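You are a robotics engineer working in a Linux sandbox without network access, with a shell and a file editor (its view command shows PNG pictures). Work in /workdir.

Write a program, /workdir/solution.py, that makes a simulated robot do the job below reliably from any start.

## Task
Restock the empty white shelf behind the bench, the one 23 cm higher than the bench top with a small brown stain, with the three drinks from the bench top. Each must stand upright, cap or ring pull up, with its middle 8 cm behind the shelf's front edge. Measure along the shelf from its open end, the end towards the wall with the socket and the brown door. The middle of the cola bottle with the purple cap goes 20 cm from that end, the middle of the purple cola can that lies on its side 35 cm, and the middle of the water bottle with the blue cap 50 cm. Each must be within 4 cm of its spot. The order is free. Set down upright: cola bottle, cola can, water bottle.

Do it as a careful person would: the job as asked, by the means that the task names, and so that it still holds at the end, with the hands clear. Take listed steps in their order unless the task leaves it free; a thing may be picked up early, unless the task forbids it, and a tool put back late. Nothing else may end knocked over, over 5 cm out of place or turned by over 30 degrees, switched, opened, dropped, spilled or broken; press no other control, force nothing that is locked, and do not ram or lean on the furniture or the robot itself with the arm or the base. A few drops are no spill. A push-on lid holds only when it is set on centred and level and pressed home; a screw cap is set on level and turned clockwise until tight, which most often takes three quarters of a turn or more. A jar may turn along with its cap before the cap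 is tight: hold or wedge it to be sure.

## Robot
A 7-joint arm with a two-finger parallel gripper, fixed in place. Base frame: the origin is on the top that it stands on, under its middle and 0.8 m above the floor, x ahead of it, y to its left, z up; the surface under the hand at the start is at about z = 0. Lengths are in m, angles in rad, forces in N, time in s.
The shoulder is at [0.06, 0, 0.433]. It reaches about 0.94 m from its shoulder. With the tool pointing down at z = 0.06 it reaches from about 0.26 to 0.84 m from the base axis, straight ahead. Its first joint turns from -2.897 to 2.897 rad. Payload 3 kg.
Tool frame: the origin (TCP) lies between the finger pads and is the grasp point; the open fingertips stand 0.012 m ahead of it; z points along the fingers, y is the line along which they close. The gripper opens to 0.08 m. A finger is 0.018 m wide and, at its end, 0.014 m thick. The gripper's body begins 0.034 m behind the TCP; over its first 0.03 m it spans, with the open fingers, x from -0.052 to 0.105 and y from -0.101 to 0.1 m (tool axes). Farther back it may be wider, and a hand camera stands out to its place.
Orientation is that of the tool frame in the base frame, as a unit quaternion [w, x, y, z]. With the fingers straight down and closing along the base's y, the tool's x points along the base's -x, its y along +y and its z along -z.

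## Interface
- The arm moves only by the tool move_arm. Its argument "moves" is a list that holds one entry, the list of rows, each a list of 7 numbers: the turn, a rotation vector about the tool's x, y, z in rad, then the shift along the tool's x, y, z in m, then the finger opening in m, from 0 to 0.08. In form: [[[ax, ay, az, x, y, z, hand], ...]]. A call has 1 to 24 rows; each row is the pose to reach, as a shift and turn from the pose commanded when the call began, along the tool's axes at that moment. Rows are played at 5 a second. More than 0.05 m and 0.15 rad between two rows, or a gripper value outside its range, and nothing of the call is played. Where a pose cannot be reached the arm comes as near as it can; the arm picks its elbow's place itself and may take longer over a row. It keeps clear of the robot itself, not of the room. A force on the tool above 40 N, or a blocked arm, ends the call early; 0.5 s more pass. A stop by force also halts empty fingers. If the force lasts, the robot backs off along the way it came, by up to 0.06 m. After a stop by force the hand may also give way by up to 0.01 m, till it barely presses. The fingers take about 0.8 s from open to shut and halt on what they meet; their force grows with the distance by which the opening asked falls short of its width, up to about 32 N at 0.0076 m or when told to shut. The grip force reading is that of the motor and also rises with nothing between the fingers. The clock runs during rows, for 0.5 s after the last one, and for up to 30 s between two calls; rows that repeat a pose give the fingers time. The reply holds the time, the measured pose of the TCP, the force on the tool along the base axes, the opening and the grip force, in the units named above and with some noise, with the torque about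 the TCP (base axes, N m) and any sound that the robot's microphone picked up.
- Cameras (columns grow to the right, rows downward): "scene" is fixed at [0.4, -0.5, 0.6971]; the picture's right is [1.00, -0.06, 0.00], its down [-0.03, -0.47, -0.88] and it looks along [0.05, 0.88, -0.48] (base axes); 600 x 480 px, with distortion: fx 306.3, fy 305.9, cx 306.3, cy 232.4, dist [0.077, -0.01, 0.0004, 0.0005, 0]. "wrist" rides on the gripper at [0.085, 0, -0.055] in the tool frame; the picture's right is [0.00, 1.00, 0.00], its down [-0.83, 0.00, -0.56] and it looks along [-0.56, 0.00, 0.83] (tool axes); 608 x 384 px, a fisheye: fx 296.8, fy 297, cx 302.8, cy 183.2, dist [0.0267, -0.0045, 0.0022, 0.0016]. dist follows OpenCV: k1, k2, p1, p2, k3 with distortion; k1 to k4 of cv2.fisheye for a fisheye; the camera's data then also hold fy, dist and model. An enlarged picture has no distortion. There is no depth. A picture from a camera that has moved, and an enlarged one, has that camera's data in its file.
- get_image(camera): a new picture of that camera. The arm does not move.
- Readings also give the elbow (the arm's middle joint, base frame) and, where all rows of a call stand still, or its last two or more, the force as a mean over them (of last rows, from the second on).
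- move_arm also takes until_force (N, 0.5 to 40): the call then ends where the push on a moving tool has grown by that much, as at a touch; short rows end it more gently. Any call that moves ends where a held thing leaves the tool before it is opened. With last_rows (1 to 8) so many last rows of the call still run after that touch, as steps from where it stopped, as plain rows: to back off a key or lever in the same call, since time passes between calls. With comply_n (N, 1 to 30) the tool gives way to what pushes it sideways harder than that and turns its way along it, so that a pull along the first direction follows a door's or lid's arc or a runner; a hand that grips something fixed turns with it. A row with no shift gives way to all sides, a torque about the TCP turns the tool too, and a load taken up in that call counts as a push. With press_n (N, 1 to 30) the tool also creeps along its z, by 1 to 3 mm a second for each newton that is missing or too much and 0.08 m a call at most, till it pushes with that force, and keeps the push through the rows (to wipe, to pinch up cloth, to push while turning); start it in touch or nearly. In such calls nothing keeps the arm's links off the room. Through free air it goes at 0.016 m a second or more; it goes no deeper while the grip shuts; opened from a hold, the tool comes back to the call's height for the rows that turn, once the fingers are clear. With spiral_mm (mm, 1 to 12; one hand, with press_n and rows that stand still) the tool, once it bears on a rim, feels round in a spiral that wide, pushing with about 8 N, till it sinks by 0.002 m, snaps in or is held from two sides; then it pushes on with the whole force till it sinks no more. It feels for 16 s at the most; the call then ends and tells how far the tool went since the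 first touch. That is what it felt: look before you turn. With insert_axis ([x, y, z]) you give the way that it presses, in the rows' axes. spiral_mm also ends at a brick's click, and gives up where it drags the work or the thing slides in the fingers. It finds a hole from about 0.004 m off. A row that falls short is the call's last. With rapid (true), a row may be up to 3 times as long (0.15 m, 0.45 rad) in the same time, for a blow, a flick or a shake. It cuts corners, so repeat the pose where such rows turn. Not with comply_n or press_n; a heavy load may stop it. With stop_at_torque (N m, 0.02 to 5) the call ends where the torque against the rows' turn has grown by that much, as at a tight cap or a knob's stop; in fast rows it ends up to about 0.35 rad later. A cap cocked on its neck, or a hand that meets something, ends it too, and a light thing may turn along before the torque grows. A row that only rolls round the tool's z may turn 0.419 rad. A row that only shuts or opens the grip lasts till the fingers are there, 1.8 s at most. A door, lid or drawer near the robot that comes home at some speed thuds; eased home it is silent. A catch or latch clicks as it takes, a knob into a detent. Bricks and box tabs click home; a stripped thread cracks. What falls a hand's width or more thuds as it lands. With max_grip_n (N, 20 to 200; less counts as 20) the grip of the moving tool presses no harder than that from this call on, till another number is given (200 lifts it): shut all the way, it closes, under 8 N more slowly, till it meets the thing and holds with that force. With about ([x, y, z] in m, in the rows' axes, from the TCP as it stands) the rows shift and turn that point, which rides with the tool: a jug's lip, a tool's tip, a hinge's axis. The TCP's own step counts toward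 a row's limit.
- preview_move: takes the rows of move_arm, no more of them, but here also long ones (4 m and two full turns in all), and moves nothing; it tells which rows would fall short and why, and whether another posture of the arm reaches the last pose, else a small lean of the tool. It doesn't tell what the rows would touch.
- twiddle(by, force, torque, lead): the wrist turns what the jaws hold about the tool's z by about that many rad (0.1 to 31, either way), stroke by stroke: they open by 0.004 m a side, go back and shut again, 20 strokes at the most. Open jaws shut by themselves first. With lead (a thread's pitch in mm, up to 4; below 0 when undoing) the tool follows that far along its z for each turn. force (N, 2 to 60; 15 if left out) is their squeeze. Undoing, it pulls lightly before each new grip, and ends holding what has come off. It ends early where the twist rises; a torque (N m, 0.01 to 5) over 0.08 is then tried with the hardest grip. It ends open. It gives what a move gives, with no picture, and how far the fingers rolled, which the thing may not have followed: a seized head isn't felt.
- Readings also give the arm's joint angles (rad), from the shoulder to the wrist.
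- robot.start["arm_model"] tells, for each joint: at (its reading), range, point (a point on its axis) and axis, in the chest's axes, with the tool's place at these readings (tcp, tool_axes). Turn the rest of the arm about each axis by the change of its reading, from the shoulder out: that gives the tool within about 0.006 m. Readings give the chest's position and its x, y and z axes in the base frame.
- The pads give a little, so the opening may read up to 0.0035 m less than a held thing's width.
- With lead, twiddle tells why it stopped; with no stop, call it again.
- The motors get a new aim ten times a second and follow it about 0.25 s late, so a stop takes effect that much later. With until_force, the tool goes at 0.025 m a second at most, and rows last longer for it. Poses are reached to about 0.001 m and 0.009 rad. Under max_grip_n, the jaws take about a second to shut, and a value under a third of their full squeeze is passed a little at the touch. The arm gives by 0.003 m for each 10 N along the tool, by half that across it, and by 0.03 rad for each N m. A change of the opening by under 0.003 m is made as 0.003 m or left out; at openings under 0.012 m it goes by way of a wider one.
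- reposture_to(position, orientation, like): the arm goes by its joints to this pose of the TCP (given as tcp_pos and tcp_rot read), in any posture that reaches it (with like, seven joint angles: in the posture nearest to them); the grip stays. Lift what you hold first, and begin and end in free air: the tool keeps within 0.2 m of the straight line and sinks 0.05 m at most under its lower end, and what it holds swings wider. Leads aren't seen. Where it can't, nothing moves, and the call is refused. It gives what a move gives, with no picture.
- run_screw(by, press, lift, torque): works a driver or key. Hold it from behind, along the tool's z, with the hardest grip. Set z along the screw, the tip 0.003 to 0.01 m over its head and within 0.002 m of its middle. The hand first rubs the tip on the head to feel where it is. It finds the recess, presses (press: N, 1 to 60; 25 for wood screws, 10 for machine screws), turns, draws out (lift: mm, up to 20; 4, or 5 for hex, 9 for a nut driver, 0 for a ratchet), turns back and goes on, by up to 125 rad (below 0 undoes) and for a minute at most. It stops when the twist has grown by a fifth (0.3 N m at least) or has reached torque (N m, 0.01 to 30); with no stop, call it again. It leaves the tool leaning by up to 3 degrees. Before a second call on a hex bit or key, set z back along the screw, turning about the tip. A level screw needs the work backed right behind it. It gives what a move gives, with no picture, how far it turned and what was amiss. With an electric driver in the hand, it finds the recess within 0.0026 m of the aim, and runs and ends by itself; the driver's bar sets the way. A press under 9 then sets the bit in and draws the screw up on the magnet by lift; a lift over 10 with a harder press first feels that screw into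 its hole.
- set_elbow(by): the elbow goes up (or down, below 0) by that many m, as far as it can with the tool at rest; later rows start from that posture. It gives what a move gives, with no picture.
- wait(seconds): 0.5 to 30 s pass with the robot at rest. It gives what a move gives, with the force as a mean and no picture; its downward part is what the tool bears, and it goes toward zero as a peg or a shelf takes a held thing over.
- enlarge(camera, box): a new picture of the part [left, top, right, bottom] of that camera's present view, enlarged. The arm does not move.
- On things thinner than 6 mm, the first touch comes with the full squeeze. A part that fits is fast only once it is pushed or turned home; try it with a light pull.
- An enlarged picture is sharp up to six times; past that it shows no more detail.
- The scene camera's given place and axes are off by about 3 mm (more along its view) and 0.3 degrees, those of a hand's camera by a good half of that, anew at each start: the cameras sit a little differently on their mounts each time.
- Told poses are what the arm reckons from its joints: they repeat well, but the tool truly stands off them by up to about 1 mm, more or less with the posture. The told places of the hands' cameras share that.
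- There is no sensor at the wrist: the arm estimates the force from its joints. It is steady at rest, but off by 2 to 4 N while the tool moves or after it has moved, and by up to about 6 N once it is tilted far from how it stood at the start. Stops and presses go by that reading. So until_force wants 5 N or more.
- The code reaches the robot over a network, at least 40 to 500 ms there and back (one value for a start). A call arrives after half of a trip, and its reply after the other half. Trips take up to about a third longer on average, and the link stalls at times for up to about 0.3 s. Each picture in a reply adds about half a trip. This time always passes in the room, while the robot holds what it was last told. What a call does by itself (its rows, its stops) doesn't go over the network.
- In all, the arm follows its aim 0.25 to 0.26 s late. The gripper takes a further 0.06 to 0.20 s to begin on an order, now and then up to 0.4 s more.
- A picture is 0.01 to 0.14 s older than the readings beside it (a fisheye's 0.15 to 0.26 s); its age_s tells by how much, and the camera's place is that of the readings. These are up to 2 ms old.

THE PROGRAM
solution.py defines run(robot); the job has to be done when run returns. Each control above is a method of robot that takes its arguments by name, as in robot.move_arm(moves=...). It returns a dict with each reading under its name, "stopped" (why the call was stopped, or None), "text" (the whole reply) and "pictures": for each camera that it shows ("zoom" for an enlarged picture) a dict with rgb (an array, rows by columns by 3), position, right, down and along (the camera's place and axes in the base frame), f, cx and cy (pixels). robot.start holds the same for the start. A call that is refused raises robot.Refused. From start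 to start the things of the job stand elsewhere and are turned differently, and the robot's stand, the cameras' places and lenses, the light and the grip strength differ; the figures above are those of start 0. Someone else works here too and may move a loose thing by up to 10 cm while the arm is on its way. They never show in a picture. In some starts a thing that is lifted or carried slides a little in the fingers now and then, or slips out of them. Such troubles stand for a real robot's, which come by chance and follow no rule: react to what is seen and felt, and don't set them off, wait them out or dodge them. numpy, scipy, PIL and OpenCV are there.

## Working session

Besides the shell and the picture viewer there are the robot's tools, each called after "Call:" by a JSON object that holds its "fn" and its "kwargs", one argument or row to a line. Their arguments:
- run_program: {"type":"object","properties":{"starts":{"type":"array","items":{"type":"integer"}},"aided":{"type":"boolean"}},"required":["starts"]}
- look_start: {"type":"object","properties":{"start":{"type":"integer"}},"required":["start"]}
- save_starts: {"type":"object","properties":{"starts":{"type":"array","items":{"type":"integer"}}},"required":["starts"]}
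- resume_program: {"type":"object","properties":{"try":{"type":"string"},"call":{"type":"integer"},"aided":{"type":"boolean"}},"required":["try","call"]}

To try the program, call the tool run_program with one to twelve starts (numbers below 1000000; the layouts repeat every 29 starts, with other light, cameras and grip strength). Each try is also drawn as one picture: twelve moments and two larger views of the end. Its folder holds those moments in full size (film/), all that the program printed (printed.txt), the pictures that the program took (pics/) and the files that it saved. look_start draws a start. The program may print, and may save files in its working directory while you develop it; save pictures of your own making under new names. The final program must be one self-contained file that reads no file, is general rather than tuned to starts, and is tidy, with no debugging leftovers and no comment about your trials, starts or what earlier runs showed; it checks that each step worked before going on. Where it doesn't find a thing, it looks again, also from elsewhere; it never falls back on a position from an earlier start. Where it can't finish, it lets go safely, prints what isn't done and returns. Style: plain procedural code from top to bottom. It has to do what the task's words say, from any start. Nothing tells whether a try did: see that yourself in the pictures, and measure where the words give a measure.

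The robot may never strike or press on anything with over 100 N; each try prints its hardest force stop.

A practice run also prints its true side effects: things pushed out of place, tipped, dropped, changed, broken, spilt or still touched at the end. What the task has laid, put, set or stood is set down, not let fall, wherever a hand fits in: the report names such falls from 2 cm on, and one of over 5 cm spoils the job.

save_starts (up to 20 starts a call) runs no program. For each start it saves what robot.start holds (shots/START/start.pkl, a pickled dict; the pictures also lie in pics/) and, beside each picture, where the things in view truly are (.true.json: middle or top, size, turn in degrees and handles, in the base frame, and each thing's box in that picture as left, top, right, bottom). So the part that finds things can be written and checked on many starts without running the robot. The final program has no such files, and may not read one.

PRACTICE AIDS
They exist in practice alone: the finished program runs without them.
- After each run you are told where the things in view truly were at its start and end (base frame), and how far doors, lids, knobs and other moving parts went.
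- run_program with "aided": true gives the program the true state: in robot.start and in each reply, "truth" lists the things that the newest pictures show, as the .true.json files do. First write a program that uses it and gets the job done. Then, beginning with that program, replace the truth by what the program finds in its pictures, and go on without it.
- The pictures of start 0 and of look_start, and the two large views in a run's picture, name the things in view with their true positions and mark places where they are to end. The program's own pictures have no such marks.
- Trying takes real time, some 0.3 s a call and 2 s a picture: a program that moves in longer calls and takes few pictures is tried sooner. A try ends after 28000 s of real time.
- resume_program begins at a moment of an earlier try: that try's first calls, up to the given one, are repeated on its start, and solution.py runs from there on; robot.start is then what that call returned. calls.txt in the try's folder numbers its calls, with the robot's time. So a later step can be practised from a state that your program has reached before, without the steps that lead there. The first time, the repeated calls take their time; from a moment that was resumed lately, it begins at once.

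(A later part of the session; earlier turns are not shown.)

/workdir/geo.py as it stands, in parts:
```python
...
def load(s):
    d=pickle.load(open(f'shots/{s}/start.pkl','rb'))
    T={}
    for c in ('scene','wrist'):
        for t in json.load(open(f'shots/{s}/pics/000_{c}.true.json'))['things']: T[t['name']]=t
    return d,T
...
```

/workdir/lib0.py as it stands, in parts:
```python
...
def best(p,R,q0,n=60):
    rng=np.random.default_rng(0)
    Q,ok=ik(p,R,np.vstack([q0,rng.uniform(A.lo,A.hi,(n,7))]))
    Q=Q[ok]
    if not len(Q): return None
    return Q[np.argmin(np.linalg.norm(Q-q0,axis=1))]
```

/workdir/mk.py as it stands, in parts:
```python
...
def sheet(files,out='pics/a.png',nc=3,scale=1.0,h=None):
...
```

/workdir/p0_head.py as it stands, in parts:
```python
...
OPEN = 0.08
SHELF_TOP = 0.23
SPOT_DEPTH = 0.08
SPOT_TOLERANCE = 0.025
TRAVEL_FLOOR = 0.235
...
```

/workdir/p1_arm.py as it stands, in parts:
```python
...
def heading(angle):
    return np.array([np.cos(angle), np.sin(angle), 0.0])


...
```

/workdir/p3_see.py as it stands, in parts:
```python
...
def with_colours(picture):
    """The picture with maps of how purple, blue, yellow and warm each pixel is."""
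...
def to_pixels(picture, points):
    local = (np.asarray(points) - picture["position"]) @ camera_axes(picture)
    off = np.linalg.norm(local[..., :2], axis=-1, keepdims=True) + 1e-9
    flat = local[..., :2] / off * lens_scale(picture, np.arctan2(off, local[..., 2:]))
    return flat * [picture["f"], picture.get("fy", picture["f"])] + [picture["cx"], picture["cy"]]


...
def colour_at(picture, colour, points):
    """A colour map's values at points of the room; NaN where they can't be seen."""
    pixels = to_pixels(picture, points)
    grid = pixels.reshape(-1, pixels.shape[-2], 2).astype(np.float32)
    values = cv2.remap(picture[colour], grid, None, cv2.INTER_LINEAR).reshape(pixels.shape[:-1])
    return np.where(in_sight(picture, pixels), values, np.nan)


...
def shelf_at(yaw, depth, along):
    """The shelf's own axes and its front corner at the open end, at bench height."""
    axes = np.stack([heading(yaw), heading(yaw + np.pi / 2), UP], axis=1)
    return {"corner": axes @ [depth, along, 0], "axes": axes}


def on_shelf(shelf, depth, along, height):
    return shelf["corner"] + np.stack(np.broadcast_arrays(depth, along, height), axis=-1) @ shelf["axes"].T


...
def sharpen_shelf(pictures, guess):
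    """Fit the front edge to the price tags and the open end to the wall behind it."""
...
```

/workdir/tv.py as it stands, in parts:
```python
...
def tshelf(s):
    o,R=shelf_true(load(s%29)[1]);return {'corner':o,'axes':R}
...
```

```bash
cd /workdir && cat p2_move.py p3_see.py
```

```text
# ---------------------------------------------------------------- motion

def note(state, reply):
    """Keep the newest readings."""
    w, x, y, z = reply["tcp_rot"]
    state.update(at=np.array(reply["tcp_pos"], float), tool=Rotation.from_quat([x, y, z, w]).as_matrix(),
                 joints=np.array(reply["joint angles"], float), width=reply["gripper_width"],
                 force=np.array(reply["ft_force"], float), stopped=reply["stopped"])
    log(state, reply)


def glide(robot, state, place, tool=None, step=0.025, **options):
    """Move the tool in a straight line; tells whether it went all the way."""
    tool = state["tool"] if tool is None else tool
    while True:
        shift = state["tool"].T @ (place - state["at"])
        turn = Rotation.from_matrix(state["tool"].T @ tool).as_rotvec()
        count = int(max(1, np.ceil(np.linalg.norm(shift) / step), np.ceil(np.linalg.norm(turn) / 0.08)))
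        rows = [[*(turn * k / count).tolist(), *(shift * k / count).tolist(), state["hand"]]
                for k in range(1, min(count, 24) + 1)]
        before = state["at"]
        note(state, robot.move_arm(moves=[rows], **options))
        if state["stopped"] or count <= 24 or np.linalg.norm(state["at"] - before) < step:
            return not state["stopped"] and np.linalg.norm(state["at"] - place) < 0.01


def set_hand(robot, state, opening):
    state["hand"] = float(opening)
    note(state, robot.move_arm(moves=[[[0, 0, 0, 0, 0, 0, state["hand"]]] * 3]))


def path_faults(state, joints, floor, load, upright):
    """For each posture, what is wrong with it: too near things or joint limits, or a tilted load."""
    arm = state["arm"]
    faults = [30 * np.maximum(0, 0.05 - clearances(state, joints, floor, load)),
              4 * np.maximum(0, 0.25 - np.minimum(joints - arm["low"], arm["high"] - joints))]
    if upright is not None:
        faults.append(2 * (forward(arm, joints)[1] @ upright - UP))
    return np.hstack(faults)


def relax_path(state, path, floor, load, upright):
    """Pull a joint path short and push it clear of things, with its ends fixed."""
    inner = len(path) - 2
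    spring = np.kron(2 * np.eye(inner) - np.eye(inner, k=1) - np.eye(inner, k=-1), np.eye(7)) * 4
    nudges = np.vstack([np.zeros(7), 1e-3 * np.eye(7)])

    def cost(p):
        return 4 * np.sum(np.diff(p, axis=0) ** 2) + np.sum(path_faults(state, p[1:-1], floor, load, upright) ** 2)

    best, damping = cost(path), 1.0
    for _ in range(25):
        faults = path_faults(state, (path[1:-1, None] + nudges).reshape(-1, 7), floor, load, upright)
        faults = faults.reshape(inner, 8, -1)
        slopes = (faults[:, 1:] - faults[:, :1]) / 1e-3
        pull = 4 * (2 * path[1:-1] - path[:-2] - path[2:]) + np.einsum("ijk,ik->ij", slopes, faults[:, 0])
        normal = spring + damping * np.eye(7 * inner)
        for i in range(inner):
            normal[7 * i:7 * i + 7, 7 * i:7 * i + 7] += slopes[i] @ slopes[i].T
        trial = path.copy()
        trial[1:-1] -= np.linalg.solve(normal, pull.ravel()).reshape(inner, 7)
        trial = np.clip(trial, state["arm"]["low"], state["arm"]["high"])
        value = cost(trial)
        if value >= best:
            damping *= 5
            continue
        path, gain, best, damping = trial, best - value, value, damping / 3
        if gain < 0.002:
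            break
    return path


def leg_is_clear(state, a, b, floor, load, upright, margin):
    joints = np.linspace(a, b, int(np.abs(b - a).max() / 0.04) + 2)
    if upright is not None and angle_between(forward(state["arm"], joints)[1] @ upright, UP).max() > 20:
        return False
    return clearances(state, joints, floor, load).min() > margin


def plan_path(state, start, goal, floor, load=(), upright=None):
    """Postures to pass through, each a straight joint move from the last; None if there is no way."""
    margin = min(0.025, clearances(state, [start, goal], floor, load).min() - 0.008)
    if margin < 0:
        floor, margin = floor + margin, min(0, margin) + 0.0
        margin = min(0.0, clearances(state, [start, goal], floor, load).min() - 0.004)
    rng = np.random.default_rng(0)
    bow = np.sin(np.linspace(0, np.pi, 17))[:, None]
    for attempt in range(10):
        path = np.linspace(start, goal, 17) + bow * rng.normal(0, 0.6, 7) * (attempt > 0)
        if attempt or not leg_is_clear(state, start, goal, floor, load, upright, margin):
            path = relax_path(state, path, floor, load, upright)
        stops = [0]
        while stops[-1] < len(path) - 1:
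            here = path[stops[-1]]
            onward = next((k for k in range(len(path) - 1, stops[-1], -1)
                           if (np.abs(path[k] - here).max() < 0.9 or k == stops[-1] + 1)
                           and leg_is_clear(state, here, path[k], floor, load, upright, margin)), None)
            if onward is None:
                break
            stops.append(onward)
        else:
            return path[stops[1:]]
    return None


def follow(robot, state, path, least_width=0.0):
    """Go through the postures of a path; ends early on a stop or when the fingers lose their hold."""
    for joints in path:
        at, tool = forward(state["arm"], joints)[:2]
        x, y, z, w = Rotation.from_matrix(tool[0]).as_quat().tolist()
        try:
            note(state, robot.reposture_to(position=at[0].tolist(), orientation=[w, x, y, z], like=joints.tolist()))
        except robot.Refused as e:
            print("DBG refused", e)
            return False
        print("DBG dev", np.round(np.abs(state["joints"] - joints).max(), 2), np.round(joints, 2))
        if state["stopped"] or state["width"] < least_width:
            return False
    return True


# ---------------------------------------------------------------- pictures

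def ramp(value, low, high):
    return np.clip((value - low) / (high - low), 0, 1)


def with_colours(picture):
    """The picture with maps of how purple, blue, yellow and warm each pixel is."""
    rgb = cv2.GaussianBlur(picture["rgb"].astype(np.float32), (0, 0), 0.8)
    grey = (rgb.min(axis=2) > 0.65 * rgb.max(axis=2)) & (rgb.min(axis=2) > 30)
    if grey.sum() > 500:
        cast = np.median(rgb[grey], axis=0)
        rgb *= cast.mean() / cast
    red, green, blue = rgb.transpose(2, 0, 1)
    excess = blue - np.minimum(red, green)
    strong = ramp(excess / (blue + 8), 0.18, 0.42)
    hue = (red - green) / np.maximum(excess, 5)
    return dict(picture, purple=strong * ramp(hue, -0.06, 0.04), blue=strong * ramp(-hue, 0.2, 0.3),
                yellow=ramp((np.minimum(red, green) - blue) / (red + 8), 0.15, 0.6),
                warm=(red - blue) / (red + blue + 16))


def camera_axes(picture):
    return np.stack([picture["right"], picture["down"], picture["along"]], axis=1)


def lens_scale(picture, angle):
    """Distance from the picture's centre, in focal lengths, of what lies at this angle off the axis."""
    if picture.get("model") == "fisheye":
        return angle * np.polyval([*picture["dist"][::-1], 1], angle ** 2)
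    return np.tan(np.minimum(angle, 1.5))


def to_pixels(picture, points):
    local = (np.asarray(points) - picture["position"]) @ camera_axes(picture)
    off = np.linalg.norm(local[..., :2], axis=-1, keepdims=True) + 1e-9
    flat = local[..., :2] / off * lens_scale(picture, np.arctan2(off, local[..., 2:]))
    return flat * [picture["f"], picture.get("fy", picture["f"])] + [picture["cx"], picture["cy"]]


def to_rays(picture, pixels):
    flat = (np.asarray(pixels, float) - [picture["cx"], picture["cy"]]) / [picture["f"], picture.get("fy", picture["f"])]
    off = np.linalg.norm(flat, axis=-1, keepdims=True) + 1e-9
    table = np.linspace(0, 1.5, 600)
    angle = np.interp(off, lens_scale(picture, table), table)
    return np.concatenate([flat / off * np.sin(angle), np.cos(angle)], axis=-1) @ camera_axes(picture).T


def in_sight(picture, pixels):
    """Which pixels lie in the picture and are not covered by the open hand."""
    rows, columns = picture["rgb"].shape[:2]
    u, v = pixels[..., 0], pixels[..., 1]
    inside = (u >= 0) & (u <= columns - 1) & (v >= 0) & (v <= rows - 1)
    if picture.get("model") != "fisheye":
        return inside
    side, low = np.abs(u - picture["cx"]) / picture["f"], (v - picture["cy"]) / picture["f"]
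    fingers = (side > 0.33) & (low > 0.23) & (side < 0.35 + low)
    return inside & ~fingers & (low < 0.62 - 0.13 * side ** 2) & (np.hypot(side, low) < 1.08)


def colour_at(picture, colour, points):
    """A colour map's values at points of the room; NaN where they can't be seen."""
    pixels = to_pixels(picture, points)
    grid = pixels.reshape(-1, pixels.shape[-2], 2).astype(np.float32)
    values = cv2.remap(picture[colour], grid, None, cv2.INTER_LINEAR).reshape(pixels.shape[:-1])
    return np.where(in_sight(picture, pixels), values, np.nan)


def mean_seen(values, axis, unseen=0.0):
    count = np.sum(~np.isnan(values), axis=axis)
    return np.where(count > 0, np.nansum(values, axis=axis) / np.maximum(count, 1), unseen)


# ---------------------------------------------------------------- finding the shelf

def shelf_at(yaw, depth, along):
    """The shelf's own axes and its front corner at the open end, at bench height."""
    axes = np.stack([heading(yaw), heading(yaw + np.pi / 2), UP], axis=1)
    return {"corner": axes @ [depth, along, 0], "axes": axes}


def on_shelf(shelf, depth, along, height):
    return shelf["corner"] + np.stack(np.broadcast_arrays(depth, along, height), axis=-1) @ shelf["axes"].T


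def yellow_plan(pictures, points):
    return mean_seen(np.array([colour_at(picture, "yellow", points) for picture in pictures]), 0, np.nan)


def find_shelf(pictures):
    """Find the white board that ends against the yellow wall and has yellow price tags on its rail."""
    cell = 0.01
    depths, alongs = np.arange(0.3, 1.3, cell), np.arange(-1.1, 1.3, cell)
    best = (0.0, None)
    for yaw in np.radians(np.arange(-100, 101, 2)):
        plan = yellow_plan(pictures, on_shelf(shelf_at(yaw, 0, 0), depths[:, None], alongs, SHELF_TOP - 0.01))
        total = cv2.integral(np.nan_to_num(plan))

        def patch(near, far, first, last):
            a, b = np.arange(5, len(depths) - 35)[:, None], np.arange(10, len(alongs) - 75)
            box = total[a + far, b + last] - total[a + near, b + last] - total[a + far, b + first] + total[a + near, b + first]
            return box / ((far - near) * (last - first))

        tags = patch(-1, 2, 8, 46) - np.maximum(patch(-5, -2, 8, 46), patch(3, 6, 8, 46))
        end = patch(2, 28, -4, 0) - patch(2, 28, 1, 5) - 3 * patch(3, 30, 5, 70)
        score = np.sqrt(np.maximum(tags, 0)) * np.maximum(end, 0)
        i, j = np.unravel_index(np.argmax(score), score.shape)
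        if score[i, j] > best[0]:
            best = (score[i, j], (yaw, depths[i + 5], alongs[j + 10]))
    print("DBG shelf", round(best[0], 3))
    if best[0] < 0.12:
        return None
    return sharpen_shelf(pictures, np.array(best[1]))


def sharpen_shelf(pictures, guess):
    """Fit the front edge to the price tags and the open end to the wall behind it."""
    shelf = shelf_at(*guess)
    across = np.arange(-0.03, 0.0301, 0.001)
    rail = on_shelf(shelf, across, np.arange(0.05, 0.5, 0.003)[:, None], SHELF_TOP - 0.01)
    weights = np.nan_to_num(yellow_plan(pictures, rail))
    tags, weights = rail[weights > 0.15], weights[weights > 0.15]
    depths = np.arange(0.02, 0.3, 0.01)
    wall = yellow_plan(pictures, on_shelf(shelf, depths[:, None], across, SHELF_TOP))
    clean = (wall[:, :8].min(axis=1) > 0.7) & (wall[:, -8:].max(axis=1) < 0.2) & ~np.isnan(wall).any(axis=1)
    if len(tags) < 30 or clean.sum() < 8:
        return None
    end = on_shelf(shelf, depths[clean], across[0] + 0.001 * np.sum(wall[clean] > 0.5, axis=1), SHELF_TOP)

    def misfit(p):
        front = (tags @ heading(p[0]) - p[1]) * np.sqrt(weights / weights.sum())
        return np.concatenate([front, (end @ heading(p[0] + np.pi / 2) - p[2]) / np.sqrt(len(end))])

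    return shelf_at(*least_squares(misfit, guess).x)


# ---------------------------------------------------------------- finding the drinks

def middle_of(name, pose):
    return pose["foot"] + pose["axis"] * DRINKS[name]["height"] / 2


def mark_depth(picture, rays, name, centre, axis):
    """How far inside the outline of a drink's coloured part each ray passes (below 0: outside)."""
    first, last, radius = DRINKS[name]["mark"]
    cos = rays @ axis
    sideways = unit(np.cross(rays, axis))
    offset = picture["position"] - centre
    miss, lengthwise = np.abs(sideways @ offset), np.cross(sideways, rays) @ offset
    bulge = np.sqrt(np.maximum(radius ** 2 - miss ** 2, 0)) * cos
    half = (last - first) / 2 * np.sqrt(np.maximum(1 - cos ** 2, 0))
    if DRINKS[name]["bands"]:
        beyond = np.maximum(np.abs(lengthwise) - half, 0) / np.maximum(np.abs(cos), 0.15)
        return radius - np.hypot(miss, beyond)
    return np.minimum(radius - miss, half - np.abs(lengthwise - bulge))


def surface_points(picture, foot, axis, heights, radii, spread):
    """Points round a drink at the given heights, on the side that faces the camera."""
    towards = picture["position"] - foot
    facing = unit(towards - axis * (towards @ axis))
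    angles = np.linspace(-spread, spread, 15)[:, None]
    ring = np.cos(angles) * facing + np.sin(angles) * np.cross(axis, facing)
    return foot + np.multiply.outer(heights, axis)[..., None, :] + np.multiply.outer(radii, ring)


def label_direction(picture, name, cap):
    """Which way a lying bottle points, from where its label lies, and how plain the label is."""
    drink = DRINKS[name]
    heights = np.array(drink["bands"]) - sum(drink["mark"][:2]) / 2
    radii = np.full(len(heights), drink["radius"])
    yaws = np.radians(np.arange(0, 360, 2))
    points = np.array([surface_points(picture, cap, heading(yaw), heights, radii, 1.2) for yaw in yaws])
    support = np.nan_to_num(colour_at(picture, drink["colour"], points)).mean(axis=(1, 2))
    if support.max() < 0.03:
        return 0.0, 0.0
    near = np.cos(yaws - yaws[np.argmax(support)]) > 0.85
    return np.angle(np.sum(np.exp(1j * yaws) * near * np.maximum(support - 0.6 * support.max(), 0))), support.max()


def fit_drink(picture, name, centre, lying):
    """Fit a drink's coloured part, at the height of centre, to the picture; gives (score, pose)."""
    drink = DRINKS[name]
    first, last, radius = drink["mark"]
    pixel = np.linalg.norm(centre - picture["position"]) / picture["f"]
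    reach = (0.04 if drink["bands"] else 0.12) / pixel
    steps = np.arange(-reach, reach, max(1.0, reach / 30))
    pixels = np.rint(to_pixels(picture, centre) + np.stack(np.meshgrid(steps, steps), axis=-1).reshape(-1, 2))
    seen = in_sight(picture, pixels)
    rays = to_rays(picture, pixels)
    u, v = np.where(seen[:, None], pixels, 0).astype(int).T
    colour = picture[drink["colour"]][v, u] * seen
    blur = max(1.5 * pixel, radius / 12)

    def depth(p):
        axis = heading(p[2]) if lying else UP
        return mark_depth(picture, rays, name, np.array([p[0], p[1], centre[2]]), axis)

    def misfit(p):
        return (ramp(depth(p), -blur, blur) - colour) * seen

    yaw, label = 0.0, 1.0
    if lying and drink["bands"]:
        yaw, label = label_direction(picture, name, centre)
    starts = np.radians([0, 60, 120]) if lying and not drink["bands"] else [yaw]
    free = 3 if len(starts) > 1 else 2
    fits = [least_squares(lambda p: misfit([*p, start]), [*centre[:2], start][:free], x_scale=[0.01, 0.01, 0.2][:free],
                          max_nfev=25, ftol=1e-4) for start in starts]
    found = [*min(fits, key=lambda fit: fit.cost).x, yaw]
    centre = np.array([*found[:2], centre[2]])
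    if lying and drink["bands"]:
        found[2], label = label_direction(picture, name, centre)
    inside = depth(found)
    core, halo = inside > 0.6 * pixel, (inside < -0.6 * pixel) & (inside > -0.5 * radius)
    score = colour[core].sum() / (core.sum() + 1.5 * colour[halo].sum() + 1e-9)
    axis = heading(found[2]) if lying else UP
    return score * (0.7 + 0.3 * min(1, label / 0.15)), {"foot": centre - axis * (first + last) / 2, "axis": axis}


def support_under(shelf, point):
    """Height of the bench or of the empty shelf under a point; None elsewhere."""
    depth, along, height = (point - shelf["corner"]) @ shelf["axes"]
    if not 0 < along < 1.1 or not -0.75 < depth < 0.38:
        return None
    return SHELF_TOP if depth > -0.01 and height > SHELF_TOP else 0.0 if depth < 0 else None


def find_drink(picture, shelf, name):
    """The best match for a drink, standing or lying, on the bench or on the shelf; gives (score, pose)."""
    drink = DRINKS[name]
    first, last, radius = drink["mark"]
    thickness = cv2.distanceTransform((picture[drink["colour"]] > 0.5).astype(np.uint8), cv2.DIST_L2, 5)
    best = (0.0, None)
    for _ in range(8):
        _, size, _, peak = cv2.minMaxLoc(thickness)
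        if size < 2.5:
            break
        cv2.circle(thickness, peak, int(2 * size), 0, -1)
        ray = to_rays(picture, peak)
        for support in (0.0, SHELF_TOP):
            for lying in (False, True):
                height = support + (drink["radius"] if lying else (first + last) / 2)
                distance = (height - picture["position"][2]) / ray[2]
                centre = picture["position"] + distance * ray
                share = size * distance / picture["f"] / radius
                if (0.6 if drink["bands"] else 0.25) < share < 1.4 and support_under(shelf, centre) == support:
                    score, pose = fit_drink(picture, name, centre, lying)
                    if score > best[0] and support_under(shelf, middle_of(name, pose)) == support:
                        best = (score, pose)
    return best


def turned_over(pose):
    first, last, _ = DRINKS["cola can"]["mark"]
    return {"foot": pose["foot"] + pose["axis"] * (first + last), "axis": -pose["axis"]}


def print_match(picture, pose):
    """How well the can's print fits with the ring pull at the far end of the pose's axis."""
    heights = np.concatenate([np.arange(0.002, 0.022, 0.0005), np.arange(0.095, 0.115, 0.0005)])
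    radii = np.interp(heights, *np.transpose(CAN_OUTLINE))
    expected = np.zeros(len(heights))
    for first, last, value in CAN_PRINT:
        expected[(heights >= first) & (heights < last)] = value
    view = unit(picture["position"] - middle_of("cola can", pose)) @ pose["axis"]
    shown = np.gradient(radii, heights) * view < 0.9 * np.sqrt(1 - view ** 2)
    matches = []
    for shift in np.arange(-0.008, 0.0081, 0.0005):
        points = surface_points(picture, pose["foot"] + shift * pose["axis"], pose["axis"], heights, radii, 0.6)
        warmth = mean_seen(colour_at(picture, "warm", points), 1)
        matches.append(np.corrcoef(warmth[shown], expected[shown])[0, 1] if warmth.std() > 1e-3 else 0.0)
    return max(matches)
```

```bash
cd /workdir && cat p9_exp.py tv.py geo.py mk.py
```

```text
def tpose(t):
    ax=Rotation.from_euler('ZX',[t['yaw'],-t['tilt']],degrees=True).apply(UP)
    return {'foot':np.array(t['centre'])-ax*t['size'][2]/2,'axis':ax}
def log(state,r):
    s=''
    for t in r.get('truth',[]):
        state['truth'][t['name']]=t
        if t['name']==state.get('job'): s=f"{t['centre']} y{t['yaw']} t{t['tilt']} rel {np.round(state['tool'].T@(np.array(t['centre'])-state['at']),3)}"
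    print(r['time_s'],r['tcp_pos'],'w',r['gripper_width'],r['finger_force'],'F',r['ft_force'],r['stopped'] or '',r.get('sound',''),s)
def refresh(state):
    for n in DRINKS: state['poses'][n]=tpose(state['truth'][n])
def candidates(state,places,tools,rng,k=6):
    arm=state['arm'];idx=np.repeat(np.arange(len(tools)),k)
    seeds=rng.uniform(arm['low'],arm['high'],(len(idx),7))
    seeds[:,:4]=[0,0,0,2]+rng.normal(0,0.4,(len(idx),4));seeds[:,0]+=np.arctan2(places[idx,1],places[idx,0])
    Q,ok=inverse(arm,places[idx],tools[idx],seeds)
    return Q[ok],idx[ok]
def pitched(yaw,pitch): return axes_from(heading(yaw)*np.cos(pitch)-UP*np.sin(pitch),UP)
def run(robot):
    open('log.txt','w').close();state={'arm':read_arm(robot.start),'poses':{},'truth':{},'hand':OPEN};note(state,robot.start);arm=state['arm']
    t=state['truth']['bench rack drinks shelf'];R=Rotation.from_euler('z',t['yaw'],degrees=True).as_matrix()
    state['shelf']={'corner':np.array([*t['top'][:2],0])-R@[0.192,0.6,0],'axes':R}
    syaw=np.radians(t['yaw']);rng=np.random.default_rng(0)
    refresh(state)
    sh=arm['point'][1]*[1,1,0]
    az=[-35,10,55]
    if state['at'][1]>0.1: az=az[::-1]
    for a in az:
        d=heading(np.radians(a));tool=axes_from(-UP+0.1*d,-d)
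        q,ok=inverse(arm,sh+0.30*d+0.63*UP,tool,[[np.radians(a),-0.4,0,2,0,1.4,0]])
        follow(robot,state,q);snap(robot,state,'survey')
    for name in (sorted(('cola bottle','water bottle'),key=lambda n:np.hypot(*state['poses'][n]['foot'][:2]))+['cola can']):
        state['job']=name;refresh(state);pose=state['poses'][name];D=DRINKS[name];print('=====',name)
        if D['cap']:
            pitch=np.radians(PITCH);h=D['height']-GRIPD if PITCH>10 else 0.135;e=0 if PITCH>10 else 0.004
            tools=np.array([pitched(y,pitch) for y in np.radians(np.arange(0,360,10))])
        else:
            pitch=0;h=0.062;e=0.001;tools=np.array([axes_from(-UP,pose['axis'])]*30)
        places=pose['foot']+h*pose['axis']-e*tools[:,:,2]
        Q,idx=candidates(state,places,tools,rng)
        Qp,ok=inverse(arm,places[idx]-0.07*tools[idx][:,:,2]+0.03*UP,tools[idx],Q,8)
        Ql,ok2=inverse(arm,places[idx]+0.18*UP,tools[idx],Q,10)
        def quality(*Qs,**kw):
            return np.min([np.minimum(np.minimum(clearances(state,q,-0.02,**kw).min(1),0.045),0.1*np.minimum(q-arm['low'],arm['high']-q).min(1)) for q in Qs],axis=0)
        g=np.where(ok&ok2,quality(Q,Qp,Ql,ignore=name),-1)
        spot=state['shelf']['corner']+R@[SPOT_DEPTH,D['spot'],SHELF_TOP]
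        ptools=np.array([pitched(syaw+y,pitch) for y in np.radians(np.arange(-40,41,5))])
        pplaces=spot+h*UP-e*ptools[:,:,2]
        P,pidx=candidates(state,pplaces+0.02*UP,ptools,rng,12)
        back=unit(ptools[:,:,2]*[1,1,0])
        Pp,ok=inverse(arm,(pplaces+0.03*UP-0.16*back)[pidx],ptools[pidx],P,10)
        pg=np.where(ok,quality(P,Pp,ignore=name),-1)
        score=100*(g[:,None]+pg[None])-0.5*np.linalg.norm(Ql[:,None]-Pp[None],axis=2)-0.2*np.linalg.norm(Qp-state['joints'],axis=1)[:,None]
        i,j=np.unravel_index(np.argmax(score),score.shape);print('quality',g[i],pg[j],np.round(Q[i],2),np.round(P[j],2))
        path=plan_path(state,state['joints'],Qp[i],0.06 if not D['cap'] or PITCH<10 else 0.13)
        if path is None or not follow(robot,state,path): print('NO PATH');return
        r=snap(robot,state,'look')
        for t in r['truth']: state['truth'][t['name']]=t
        if not D['cap']: snap(robot,state,'zoom',[200,20,410,300])
        old=pose;refresh(state);pose=state['poses'][name]
        if np.linalg.norm(old['foot']-pose['foot'])>0.005: print('MOVED',old,pose)
        tool=tools[idx[i]];place=pose['foot']+h*pose['axis']-e*tool[:,2]
        glide(robot,state,place-0.06*tool[:,2],tool);glide(robot,state,place,tool,0.015)
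        print('joints',state['joints'],np.round(Q[i],2))
        set_hand(robot,state,0)
        glide(robot,state,place+0.02*UP-0.005*R[:,0],tool,0.01)
        glide(robot,state,place+0.18*UP-0.02*R[:,0],tool)
        note(state,robot.wait(seconds=0.5))
        if state['width']<0.01: print('LOST');note(state,robot.wait(seconds=3));set_hand(robot,state,OPEN);robot.get_image(camera='scene');continue
        ax=tool.T@pose['axis'];foot=tool.T@(pose['foot']-place)
        load=np.array([[*(foot+ax*k),0.036] for k in np.linspace(0.025,D['height']-0.03,5)]);del state['poses'][name]
        path=plan_path(state,state['joints'],Pp[j],0.13,load,ax if D['cap'] else None)
        if path is None: print('NO PATH');return
        if not follow(robot,state,path,0.01): print('LOST');note(state,robot.wait(seconds=3));set_hand(robot,state,OPEN);robot.get_image(camera='scene');continue
        snap(robot,state,'held')
        tool=ptools[pidx[j]];place=pplaces[pidx[j]]
        glide(robot,state,place+0.03*UP,tool)
        print('joints',state['joints'],np.round(P[j],2))
        glide(robot,state,place-0.006*UP,tool,0.002,until_force=6)
        if ZOOM and D['cap']:
            from_=robot.start['pictures']['scene'];v=state['at']-from_['position'];u=from_['cx']+from_['f']*(v@from_['right'])/(v@from_['along']);w=from_['cy']+from_['f']*(v@from_['down'])/(v@from_['along'])
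            try: robot.enlarge(camera='scene',box=[int(u-40),int(w-30),int(u+40),int(w+50)])
            except robot.Refused: pass
        w0=state['width']
        note(state,robot.move_arm(moves=[[[0,0,0,0,0,0,float(min(OPEN,w0+k))] for k in (0.0,0.0035,0.007,0.012)]]))
        set_hand(robot,state,OPEN)
        glide(robot,state,state['at']-0.05*tool[:,2],tool,0.015)
        glide(robot,state,place+0.03*UP-0.16*back[pidx[j]],tool)
        r=snap(robot,state,'look')
        for t in r['truth']: state['truth'][t['name']]=t
import pickle
def snap(robot,state,tag,box=None):
    r=robot.get_image(camera='wrist') if box is None else robot.enlarge(camera='wrist',box=box)
    state['n']=state.get('n',0)+1
    pickle.dump({'pic':list(r['pictures'].values())[0],'truth':r.get('truth'),'at':state['at'],'tool':state['tool'],'width':state['width'],'job':state.get('job')},open(f"s{state['n']:02d}_{tag}.pkl",'wb'))
    return r
ZOOM=True
PITCH=40;GRIPD=0.014
import builtins
def print(*a):
    with open('log.txt','a') as f: builtins.print(*a,file=f)
import glob,pickle,sys,time,json
from geo import load,shelf_true
exec(''.join(open(f).read() for f in('p0_head.py','p1_arm.py','p3_see.py')))
def tpose(t):
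    ax=Rotation.from_euler('ZX',[t['yaw'],-t['tilt']],degrees=True).apply(UP)
    return {'foot':np.array(t['centre'])-ax*t['size'][2]/2,'axis':ax}
def tshelf(s):
    o,R=shelf_true(load(s%29)[1]);return {'corner':o,'axes':R}
if __name__=='__main__':
  for d in sorted(glob.glob('runs/007_start*')):
    s=int(d.split('start')[1]);ts=tshelf(s)
    pics=[with_colours(pickle.load(open(f,'rb'))['pic']) for f in sorted(glob.glob(d+'/s*survey.pkl'))]
    t=time.time();sh=find_shelf(pics)
    print(s,None if sh is None else (np.round((sh['corner']-ts['corner'])@ts['axes'],4),np.round(angle_between(sh['axes'][:,0],ts['axes'][:,0]),2)),round(time.time()-t,1))
import json,pickle,numpy as np,cv2
from scipy.spatial.transform import Rotation as Rot
def load(s):
    d=pickle.load(open(f'shots/{s}/start.pkl','rb'))
    T={}
    for c in ('scene','wrist'):
        for t in json.load(open(f'shots/{s}/pics/000_{c}.true.json'))['things']: T[t['name']]=t
    return d,T
def shelf_true(T):
    t=T['bench rack drinks shelf']; a=np.radians(t['yaw'])
    R=Rot.from_euler('z',a).as_matrix()
    o=np.array([t['top'][0],t['top'][1],0])-R@np.array([0.192,0.60,0])
    return o,R
def project(pic,P):
    P=np.atleast_2d(P)-np.asarray(pic['position'])
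    x,y,z=P@np.asarray(pic['right']),P@np.asarray(pic['down']),P@np.asarray(pic['along'])
    d=pic.get('dist')
    if pic.get('model')=='fisheye':
        r=np.hypot(x,y)+1e-12;th=np.arctan2(r,z);t2=th*th
        s=th*(1+t2*(d[0]+t2*(d[1]+t2*(d[2]+t2*d[3]))))/r
        a,b=x*s,y*s
    else:
        a,b=x/z,y/z
        if d is not None:
            r2=a*a+b*b;k=1+r2*(d[0]+r2*(d[1]+r2*d[4]))
            a,b=a*k+2*d[2]*a*b+d[3]*(r2+2*a*a),b*k+d[2]*(r2+2*b*b)+2*d[3]*a*b
    return np.stack([pic['cx']+pic['f']*a,pic['cy']+pic.get('fy',pic['f'])*b],-1)
def rays(pic,uv):
    uv=np.atleast_2d(np.asarray(uv,float))
    K=np.array([[pic['f'],0,pic['cx']],[0,pic.get('fy',pic['f']),pic['cy']],[0,0,1]])
    if pic.get('model')=='fisheye':
        n=cv2.fisheye.undistortPoints(uv[:,None],K,np.asarray(pic['dist'],float))[:,0]
    else:
        n=cv2.undistortPoints(uv[:,None],K,np.asarray(pic.get('dist',np.zeros(5)),float))[:,0]
    v=n[:,:1]*np.asarray(pic['right'])+n[:,1:]*np.asarray(pic['down'])+np.asarray(pic['along'])
    return v/np.linalg.norm(v,axis=1,keepdims=True)
def tri(obs):
    A=np.zeros((3,3));b=np.zeros(3)
    for o,v in obs:
        M=np.eye(3)-np.outer(v,v);A+=M;b+=M@o
    p=np.linalg.solve(A,b)
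    return p,[np.linalg.norm(np.cross(p-o,v)) for o,v in obs]
def triS(l):
    obs=[]
    for s,c,uv in l:
        d,T=load(s);o,R=shelf_true(T);p=d['pictures'][c]
        obs.append((R.T@(p['position']-o),R.T@rays(p,uv)[0]))
    p,e=tri(obs);return np.round(p,3),np.round(e,3)
import cv2,glob,numpy as np,sys
def sheet(files,out='pics/a.png',nc=3,scale=1.0,h=None):
    ims=[cv2.imread(x) if isinstance(x,str) else x for x in files]
    for im,f in zip(ims,files):
        if isinstance(f,str): cv2.putText(im,f.replace('runs/','').replace('pics/','')[:-4],(3,14),0,0.45,(0,255,255),1)
    H=h or max(i.shape[0] for i in ims);W=max(i.shape[1] for i in ims)
    ims=[i if i.shape[0]<=H else cv2.resize(i,None,fx=H/i.shape[0],fy=H/i.shape[0]) for i in ims]
    ims=[cv2.copyMakeBorder(i,0,H-i.shape[0],0,W-i.shape[1],0) for i in ims]
    while len(ims)%nc: ims.append(ims[0]*0)
    m=np.vstack([np.hstack(ims[i:i+nc]) for i in range(0,len(ims),nc)])
    cv2.imwrite(out,cv2.resize(m,None,fx=scale,fy=scale,interpolation=cv2.INTER_AREA))
if __name__=='__main__': sheet(sys.argv[1:],h=384)
```

```bash
cd /workdir && cat > t6.py <<'E'
from tv import *
from mk import sheet
ims=[]
for s in (13,24):
    d=f'runs/007_start{s}';ts=tshelf(s)
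    pics=[with_colours(pickle.load(open(f,'rb'))['pic']) for f in sorted(glob.glob(d+'/s*survey.pkl'))]
    for p in pics:
        im=np.ascontiguousarray(p['rgb'][...,::-1])
        for pts,c in ((on_shelf(ts,0,np.linspace(0,1.2,13),0.23),(0,0,255)),(on_shelf(ts,np.linspace(0,.38,5),0,0.23),(0,255,0))):
            for u in to_pixels(p,pts): cv2.circle(im,(int(u[0]),int(u[1])),1,c,-1)
        ims.append(im)
sheet(ims,nc=3)
E
python3 t6.py
```

```text
(no output)
```

View /workdir/pics/a.png

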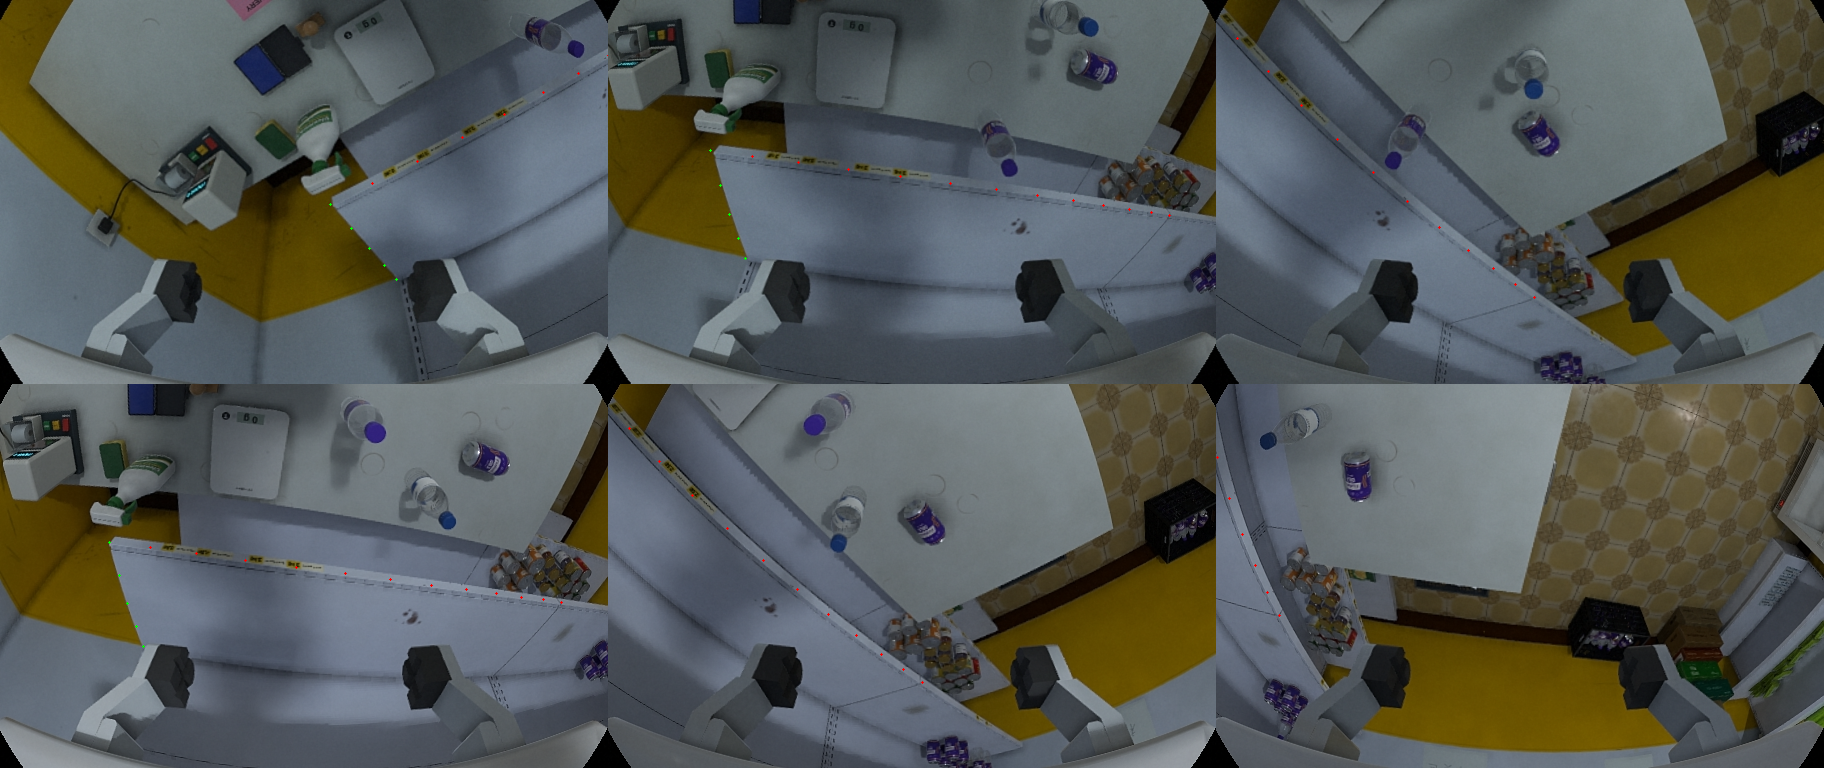

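```bash
cd /workdir && cat > t6.py <<'E'
from tv import *
from mk import sheet
ims=[]
for s in (13,24):
    d=f'runs/007_start{s}';ts=tshelf(s)
    pics=[with_colours(pickle.load(open(f,'rb'))['pic']) for f in sorted(glob.glob(d+'/s*survey.pkl'))]
    P=on_shelf(ts,np.arange(-0.08,0.3,0.001)[:,None],np.arange(-0.06,0.54,0.001),0.23)
    for p in pics:
        px=to_pixels(p,P).astype(np.float32)
        im=cv2.remap(p['rgb'][...,::-1].copy(),px,None,cv2.INTER_CUBIC)
        im=np.clip(im*1.5,0,255).astype(np.uint8)
        im[80,::4]=(0,0,255);im[::4,60]=(0,0,255)
        ims.append(im)
sheet(ims,nc=3)
E
python3 t6.py
```

```text
(no output)
```

View /workdir/pics/a.png

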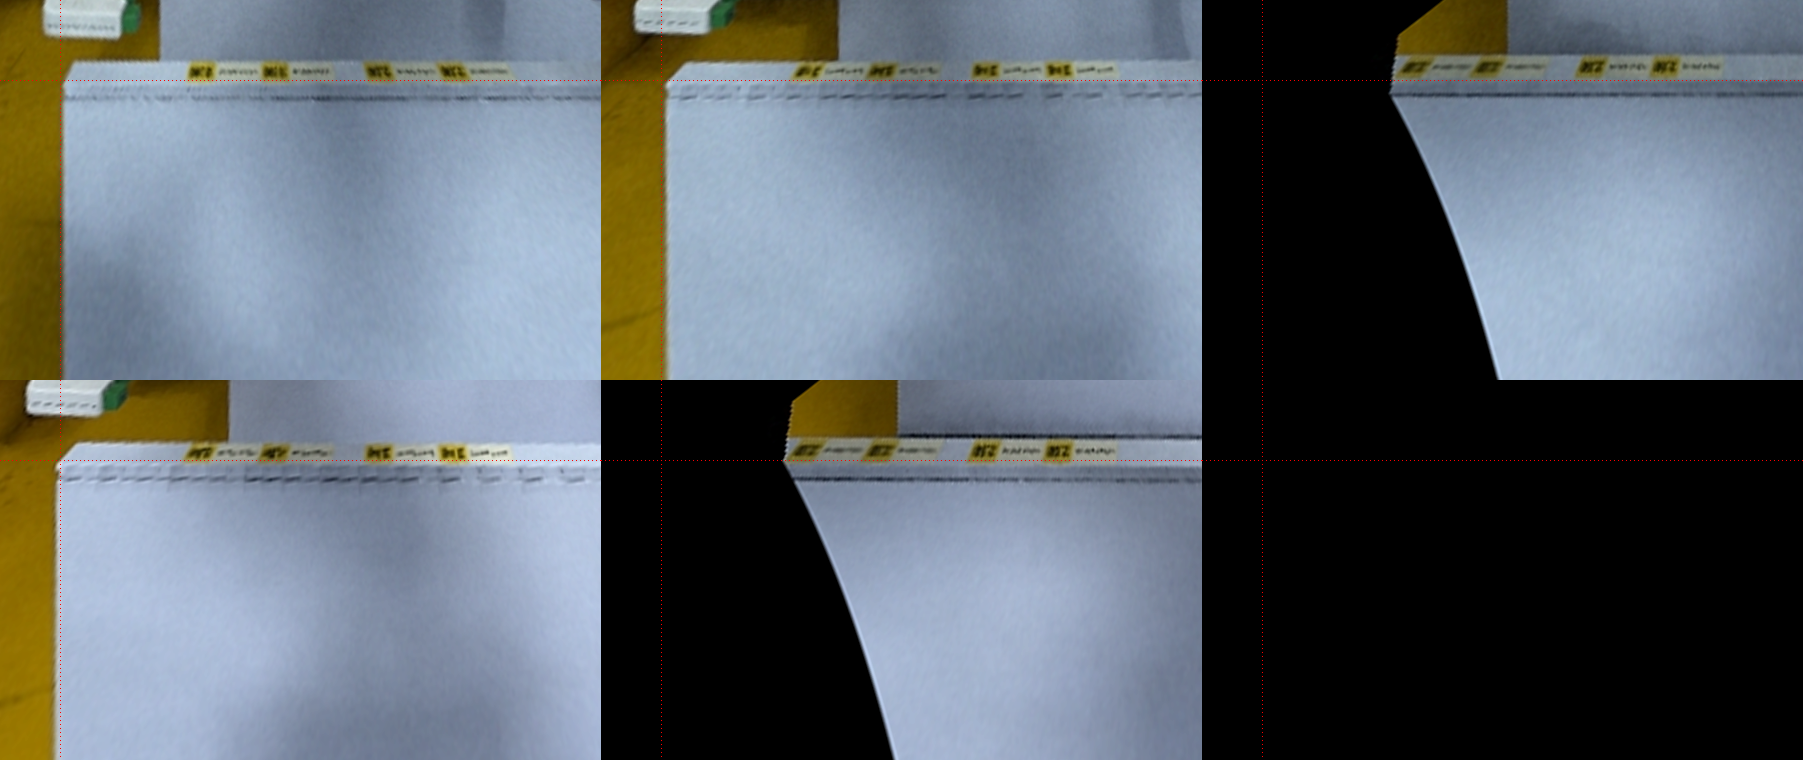

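```bash
cd /workdir && python3 - <<'E'
s=open('p3_see.py').read()
a=s.index('def sharpen_shelf');b=s.index('# ---------------------------------------------------------------- finding the drinks')
s=s[:a]+'''def sharpen_shelf(pictures, guess):
    """Fit the front edge to the price tags and the open end to the wall behind it."""
    shelf = shelf_at(*guess)
    across = np.arange(-0.035, 0.0351, 0.001)
    rail = on_shelf(shelf, across, np.arange(0.05, 0.5, 0.003)[:, None], TAG_HEIGHT)
    edge = on_shelf(shelf, np.arange(0.03, 0.33, 0.01)[:, None], across, SHELF_TOP)
    tags, ends = [], []
    for picture in pictures:
        yellow = colour_at(picture, "yellow", rail)
        lone = np.maximum(yellow[:, :6], yellow[:, -6:]).max(axis=1) < 0.1
        tags.extend(rail[lone[:, None] & (yellow > 0.2)])
        yellow = colour_at(picture, "yellow", edge)
        clean = (yellow[:, :6].min(axis=1) > 0.7) & (yellow[:, -6:].max(axis=1) < 0.2)
        ends.extend(edge[clean, np.argmax(yellow[clean] < 0.5, axis=1)])
    if len(tags) < 100 or len(ends) < 10:
        return None

    def misfit(p):
        return np.concatenate([(tags @ heading(p[0]) - p[1]) / np.sqrt(len(tags)),
                               (ends @ heading(p[0] + np.pi / 2) - p[2]) / np.sqrt(len(ends))])

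    return least_squares(misfit, guess).x


'''+s[b:]
s=s.replace('''    return sharpen_shelf(pictures, np.array(best[1]))
''','''    found = np.array(best[1])
    for _ in range(2):
        found = sharpen_shelf(pictures, found)
        if found is None:
            return None
    return shelf_at(*found)
''').replace('alongs, SHELF_TOP - 0.01))','alongs, TAG_HEIGHT))')
open('p3_see.py','w').write(s)
h=open('p0_head.py').read().replace('SHELF_TOP = 0.23\n','SHELF_TOP = 0.23\nTAG_HEIGHT = 0.214\n');open('p0_head.py','w').write(h)
E
python3 tv.py
```

```text
DBG shelf 0.32
13 (array([-0.024 ,  0.0014,  0.    ]), np.float64(0.06)) 0.6
DBG shelf 0.34
14 (array([-0.0275,  0.0029,  0.    ]), np.float64(0.73)) 0.6
DBG shelf 0.275
16 (array([-0.0249,  0.0005,  0.    ]), np.float64(0.47)) 0.6
DBG shelf 0.271
17 (array([-0.0242,  0.0013,  0.    ]), np.float64(1.31)) 0.7
DBG shelf 0.325
19 (array([-0.0258,  0.0009,  0.    ]), np.float64(1.4)) 0.6
DBG shelf 0.296
20 (array([-0.0317,  0.0019,  0.    ]), np.float64(3.01)) 0.6
DBG shelf 0.322
22 (array([-0.0299,  0.0007,  0.    ]), np.float64(0.12)) 0.7
DBG shelf 0.352
24 None 0.6
DBG shelf 0.273
25 (array([-0.0257,  0.0013,  0.    ]), np.float64(1.99)) 0.6
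DBG shelf 0.322
27 (array([-0.0267,  0.0011,  0.    ]), np.float64(0.79)) 0.7
DBG shelf 0.358
33 (array([-0.0308,  0.0083,  0.    ]), np.float64(3.18)) 0.6
DBG shelf 0.267
34 (array([ 0.0058, -0.0055,  0.    ]), np.float64(0.06)) 0.6
```

View /workdir/start0/pics/000_scene.png

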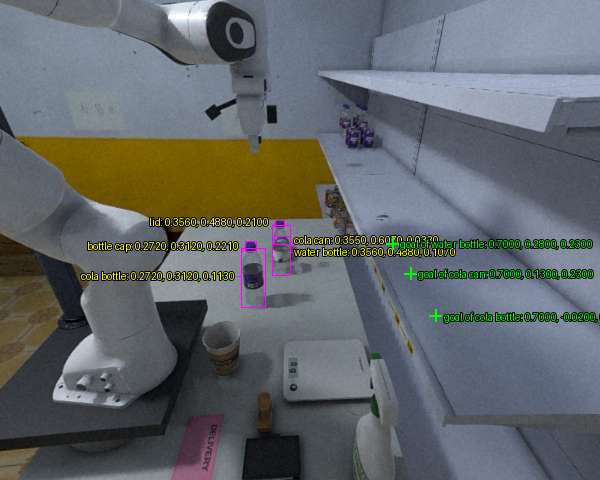

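```bash
cd /workdir && cat > t6.py <<'E'
from tv import *
from mk import sheet
ims=[]
for s in (13,24):
    d=f'runs/007_start{s}';ts=tshelf(s)
    pics=[with_colours(pickle.load(open(f,'rb'))['pic']) for f in sorted(glob.glob(d+'/s*survey.pkl'))]
    P=on_shelf(ts,np.arange(-0.08,0.1,0.001)[:,None],np.arange(-0.06,0.54,0.001),TAG_HEIGHT)
    for p in pics:
        im=cv2.cvtColor((np.nan_to_num(colour_at(p,'yellow',P),nan=0.2)*255).astype(np.uint8),cv2.COLOR_GRAY2BGR)
        im[80,::4]=(0,0,255);im[::4,60]=(0,0,255)
        ims.append(im)
sheet(ims,nc=3)
E
python3 t6.py
```

```text
(no output)
```

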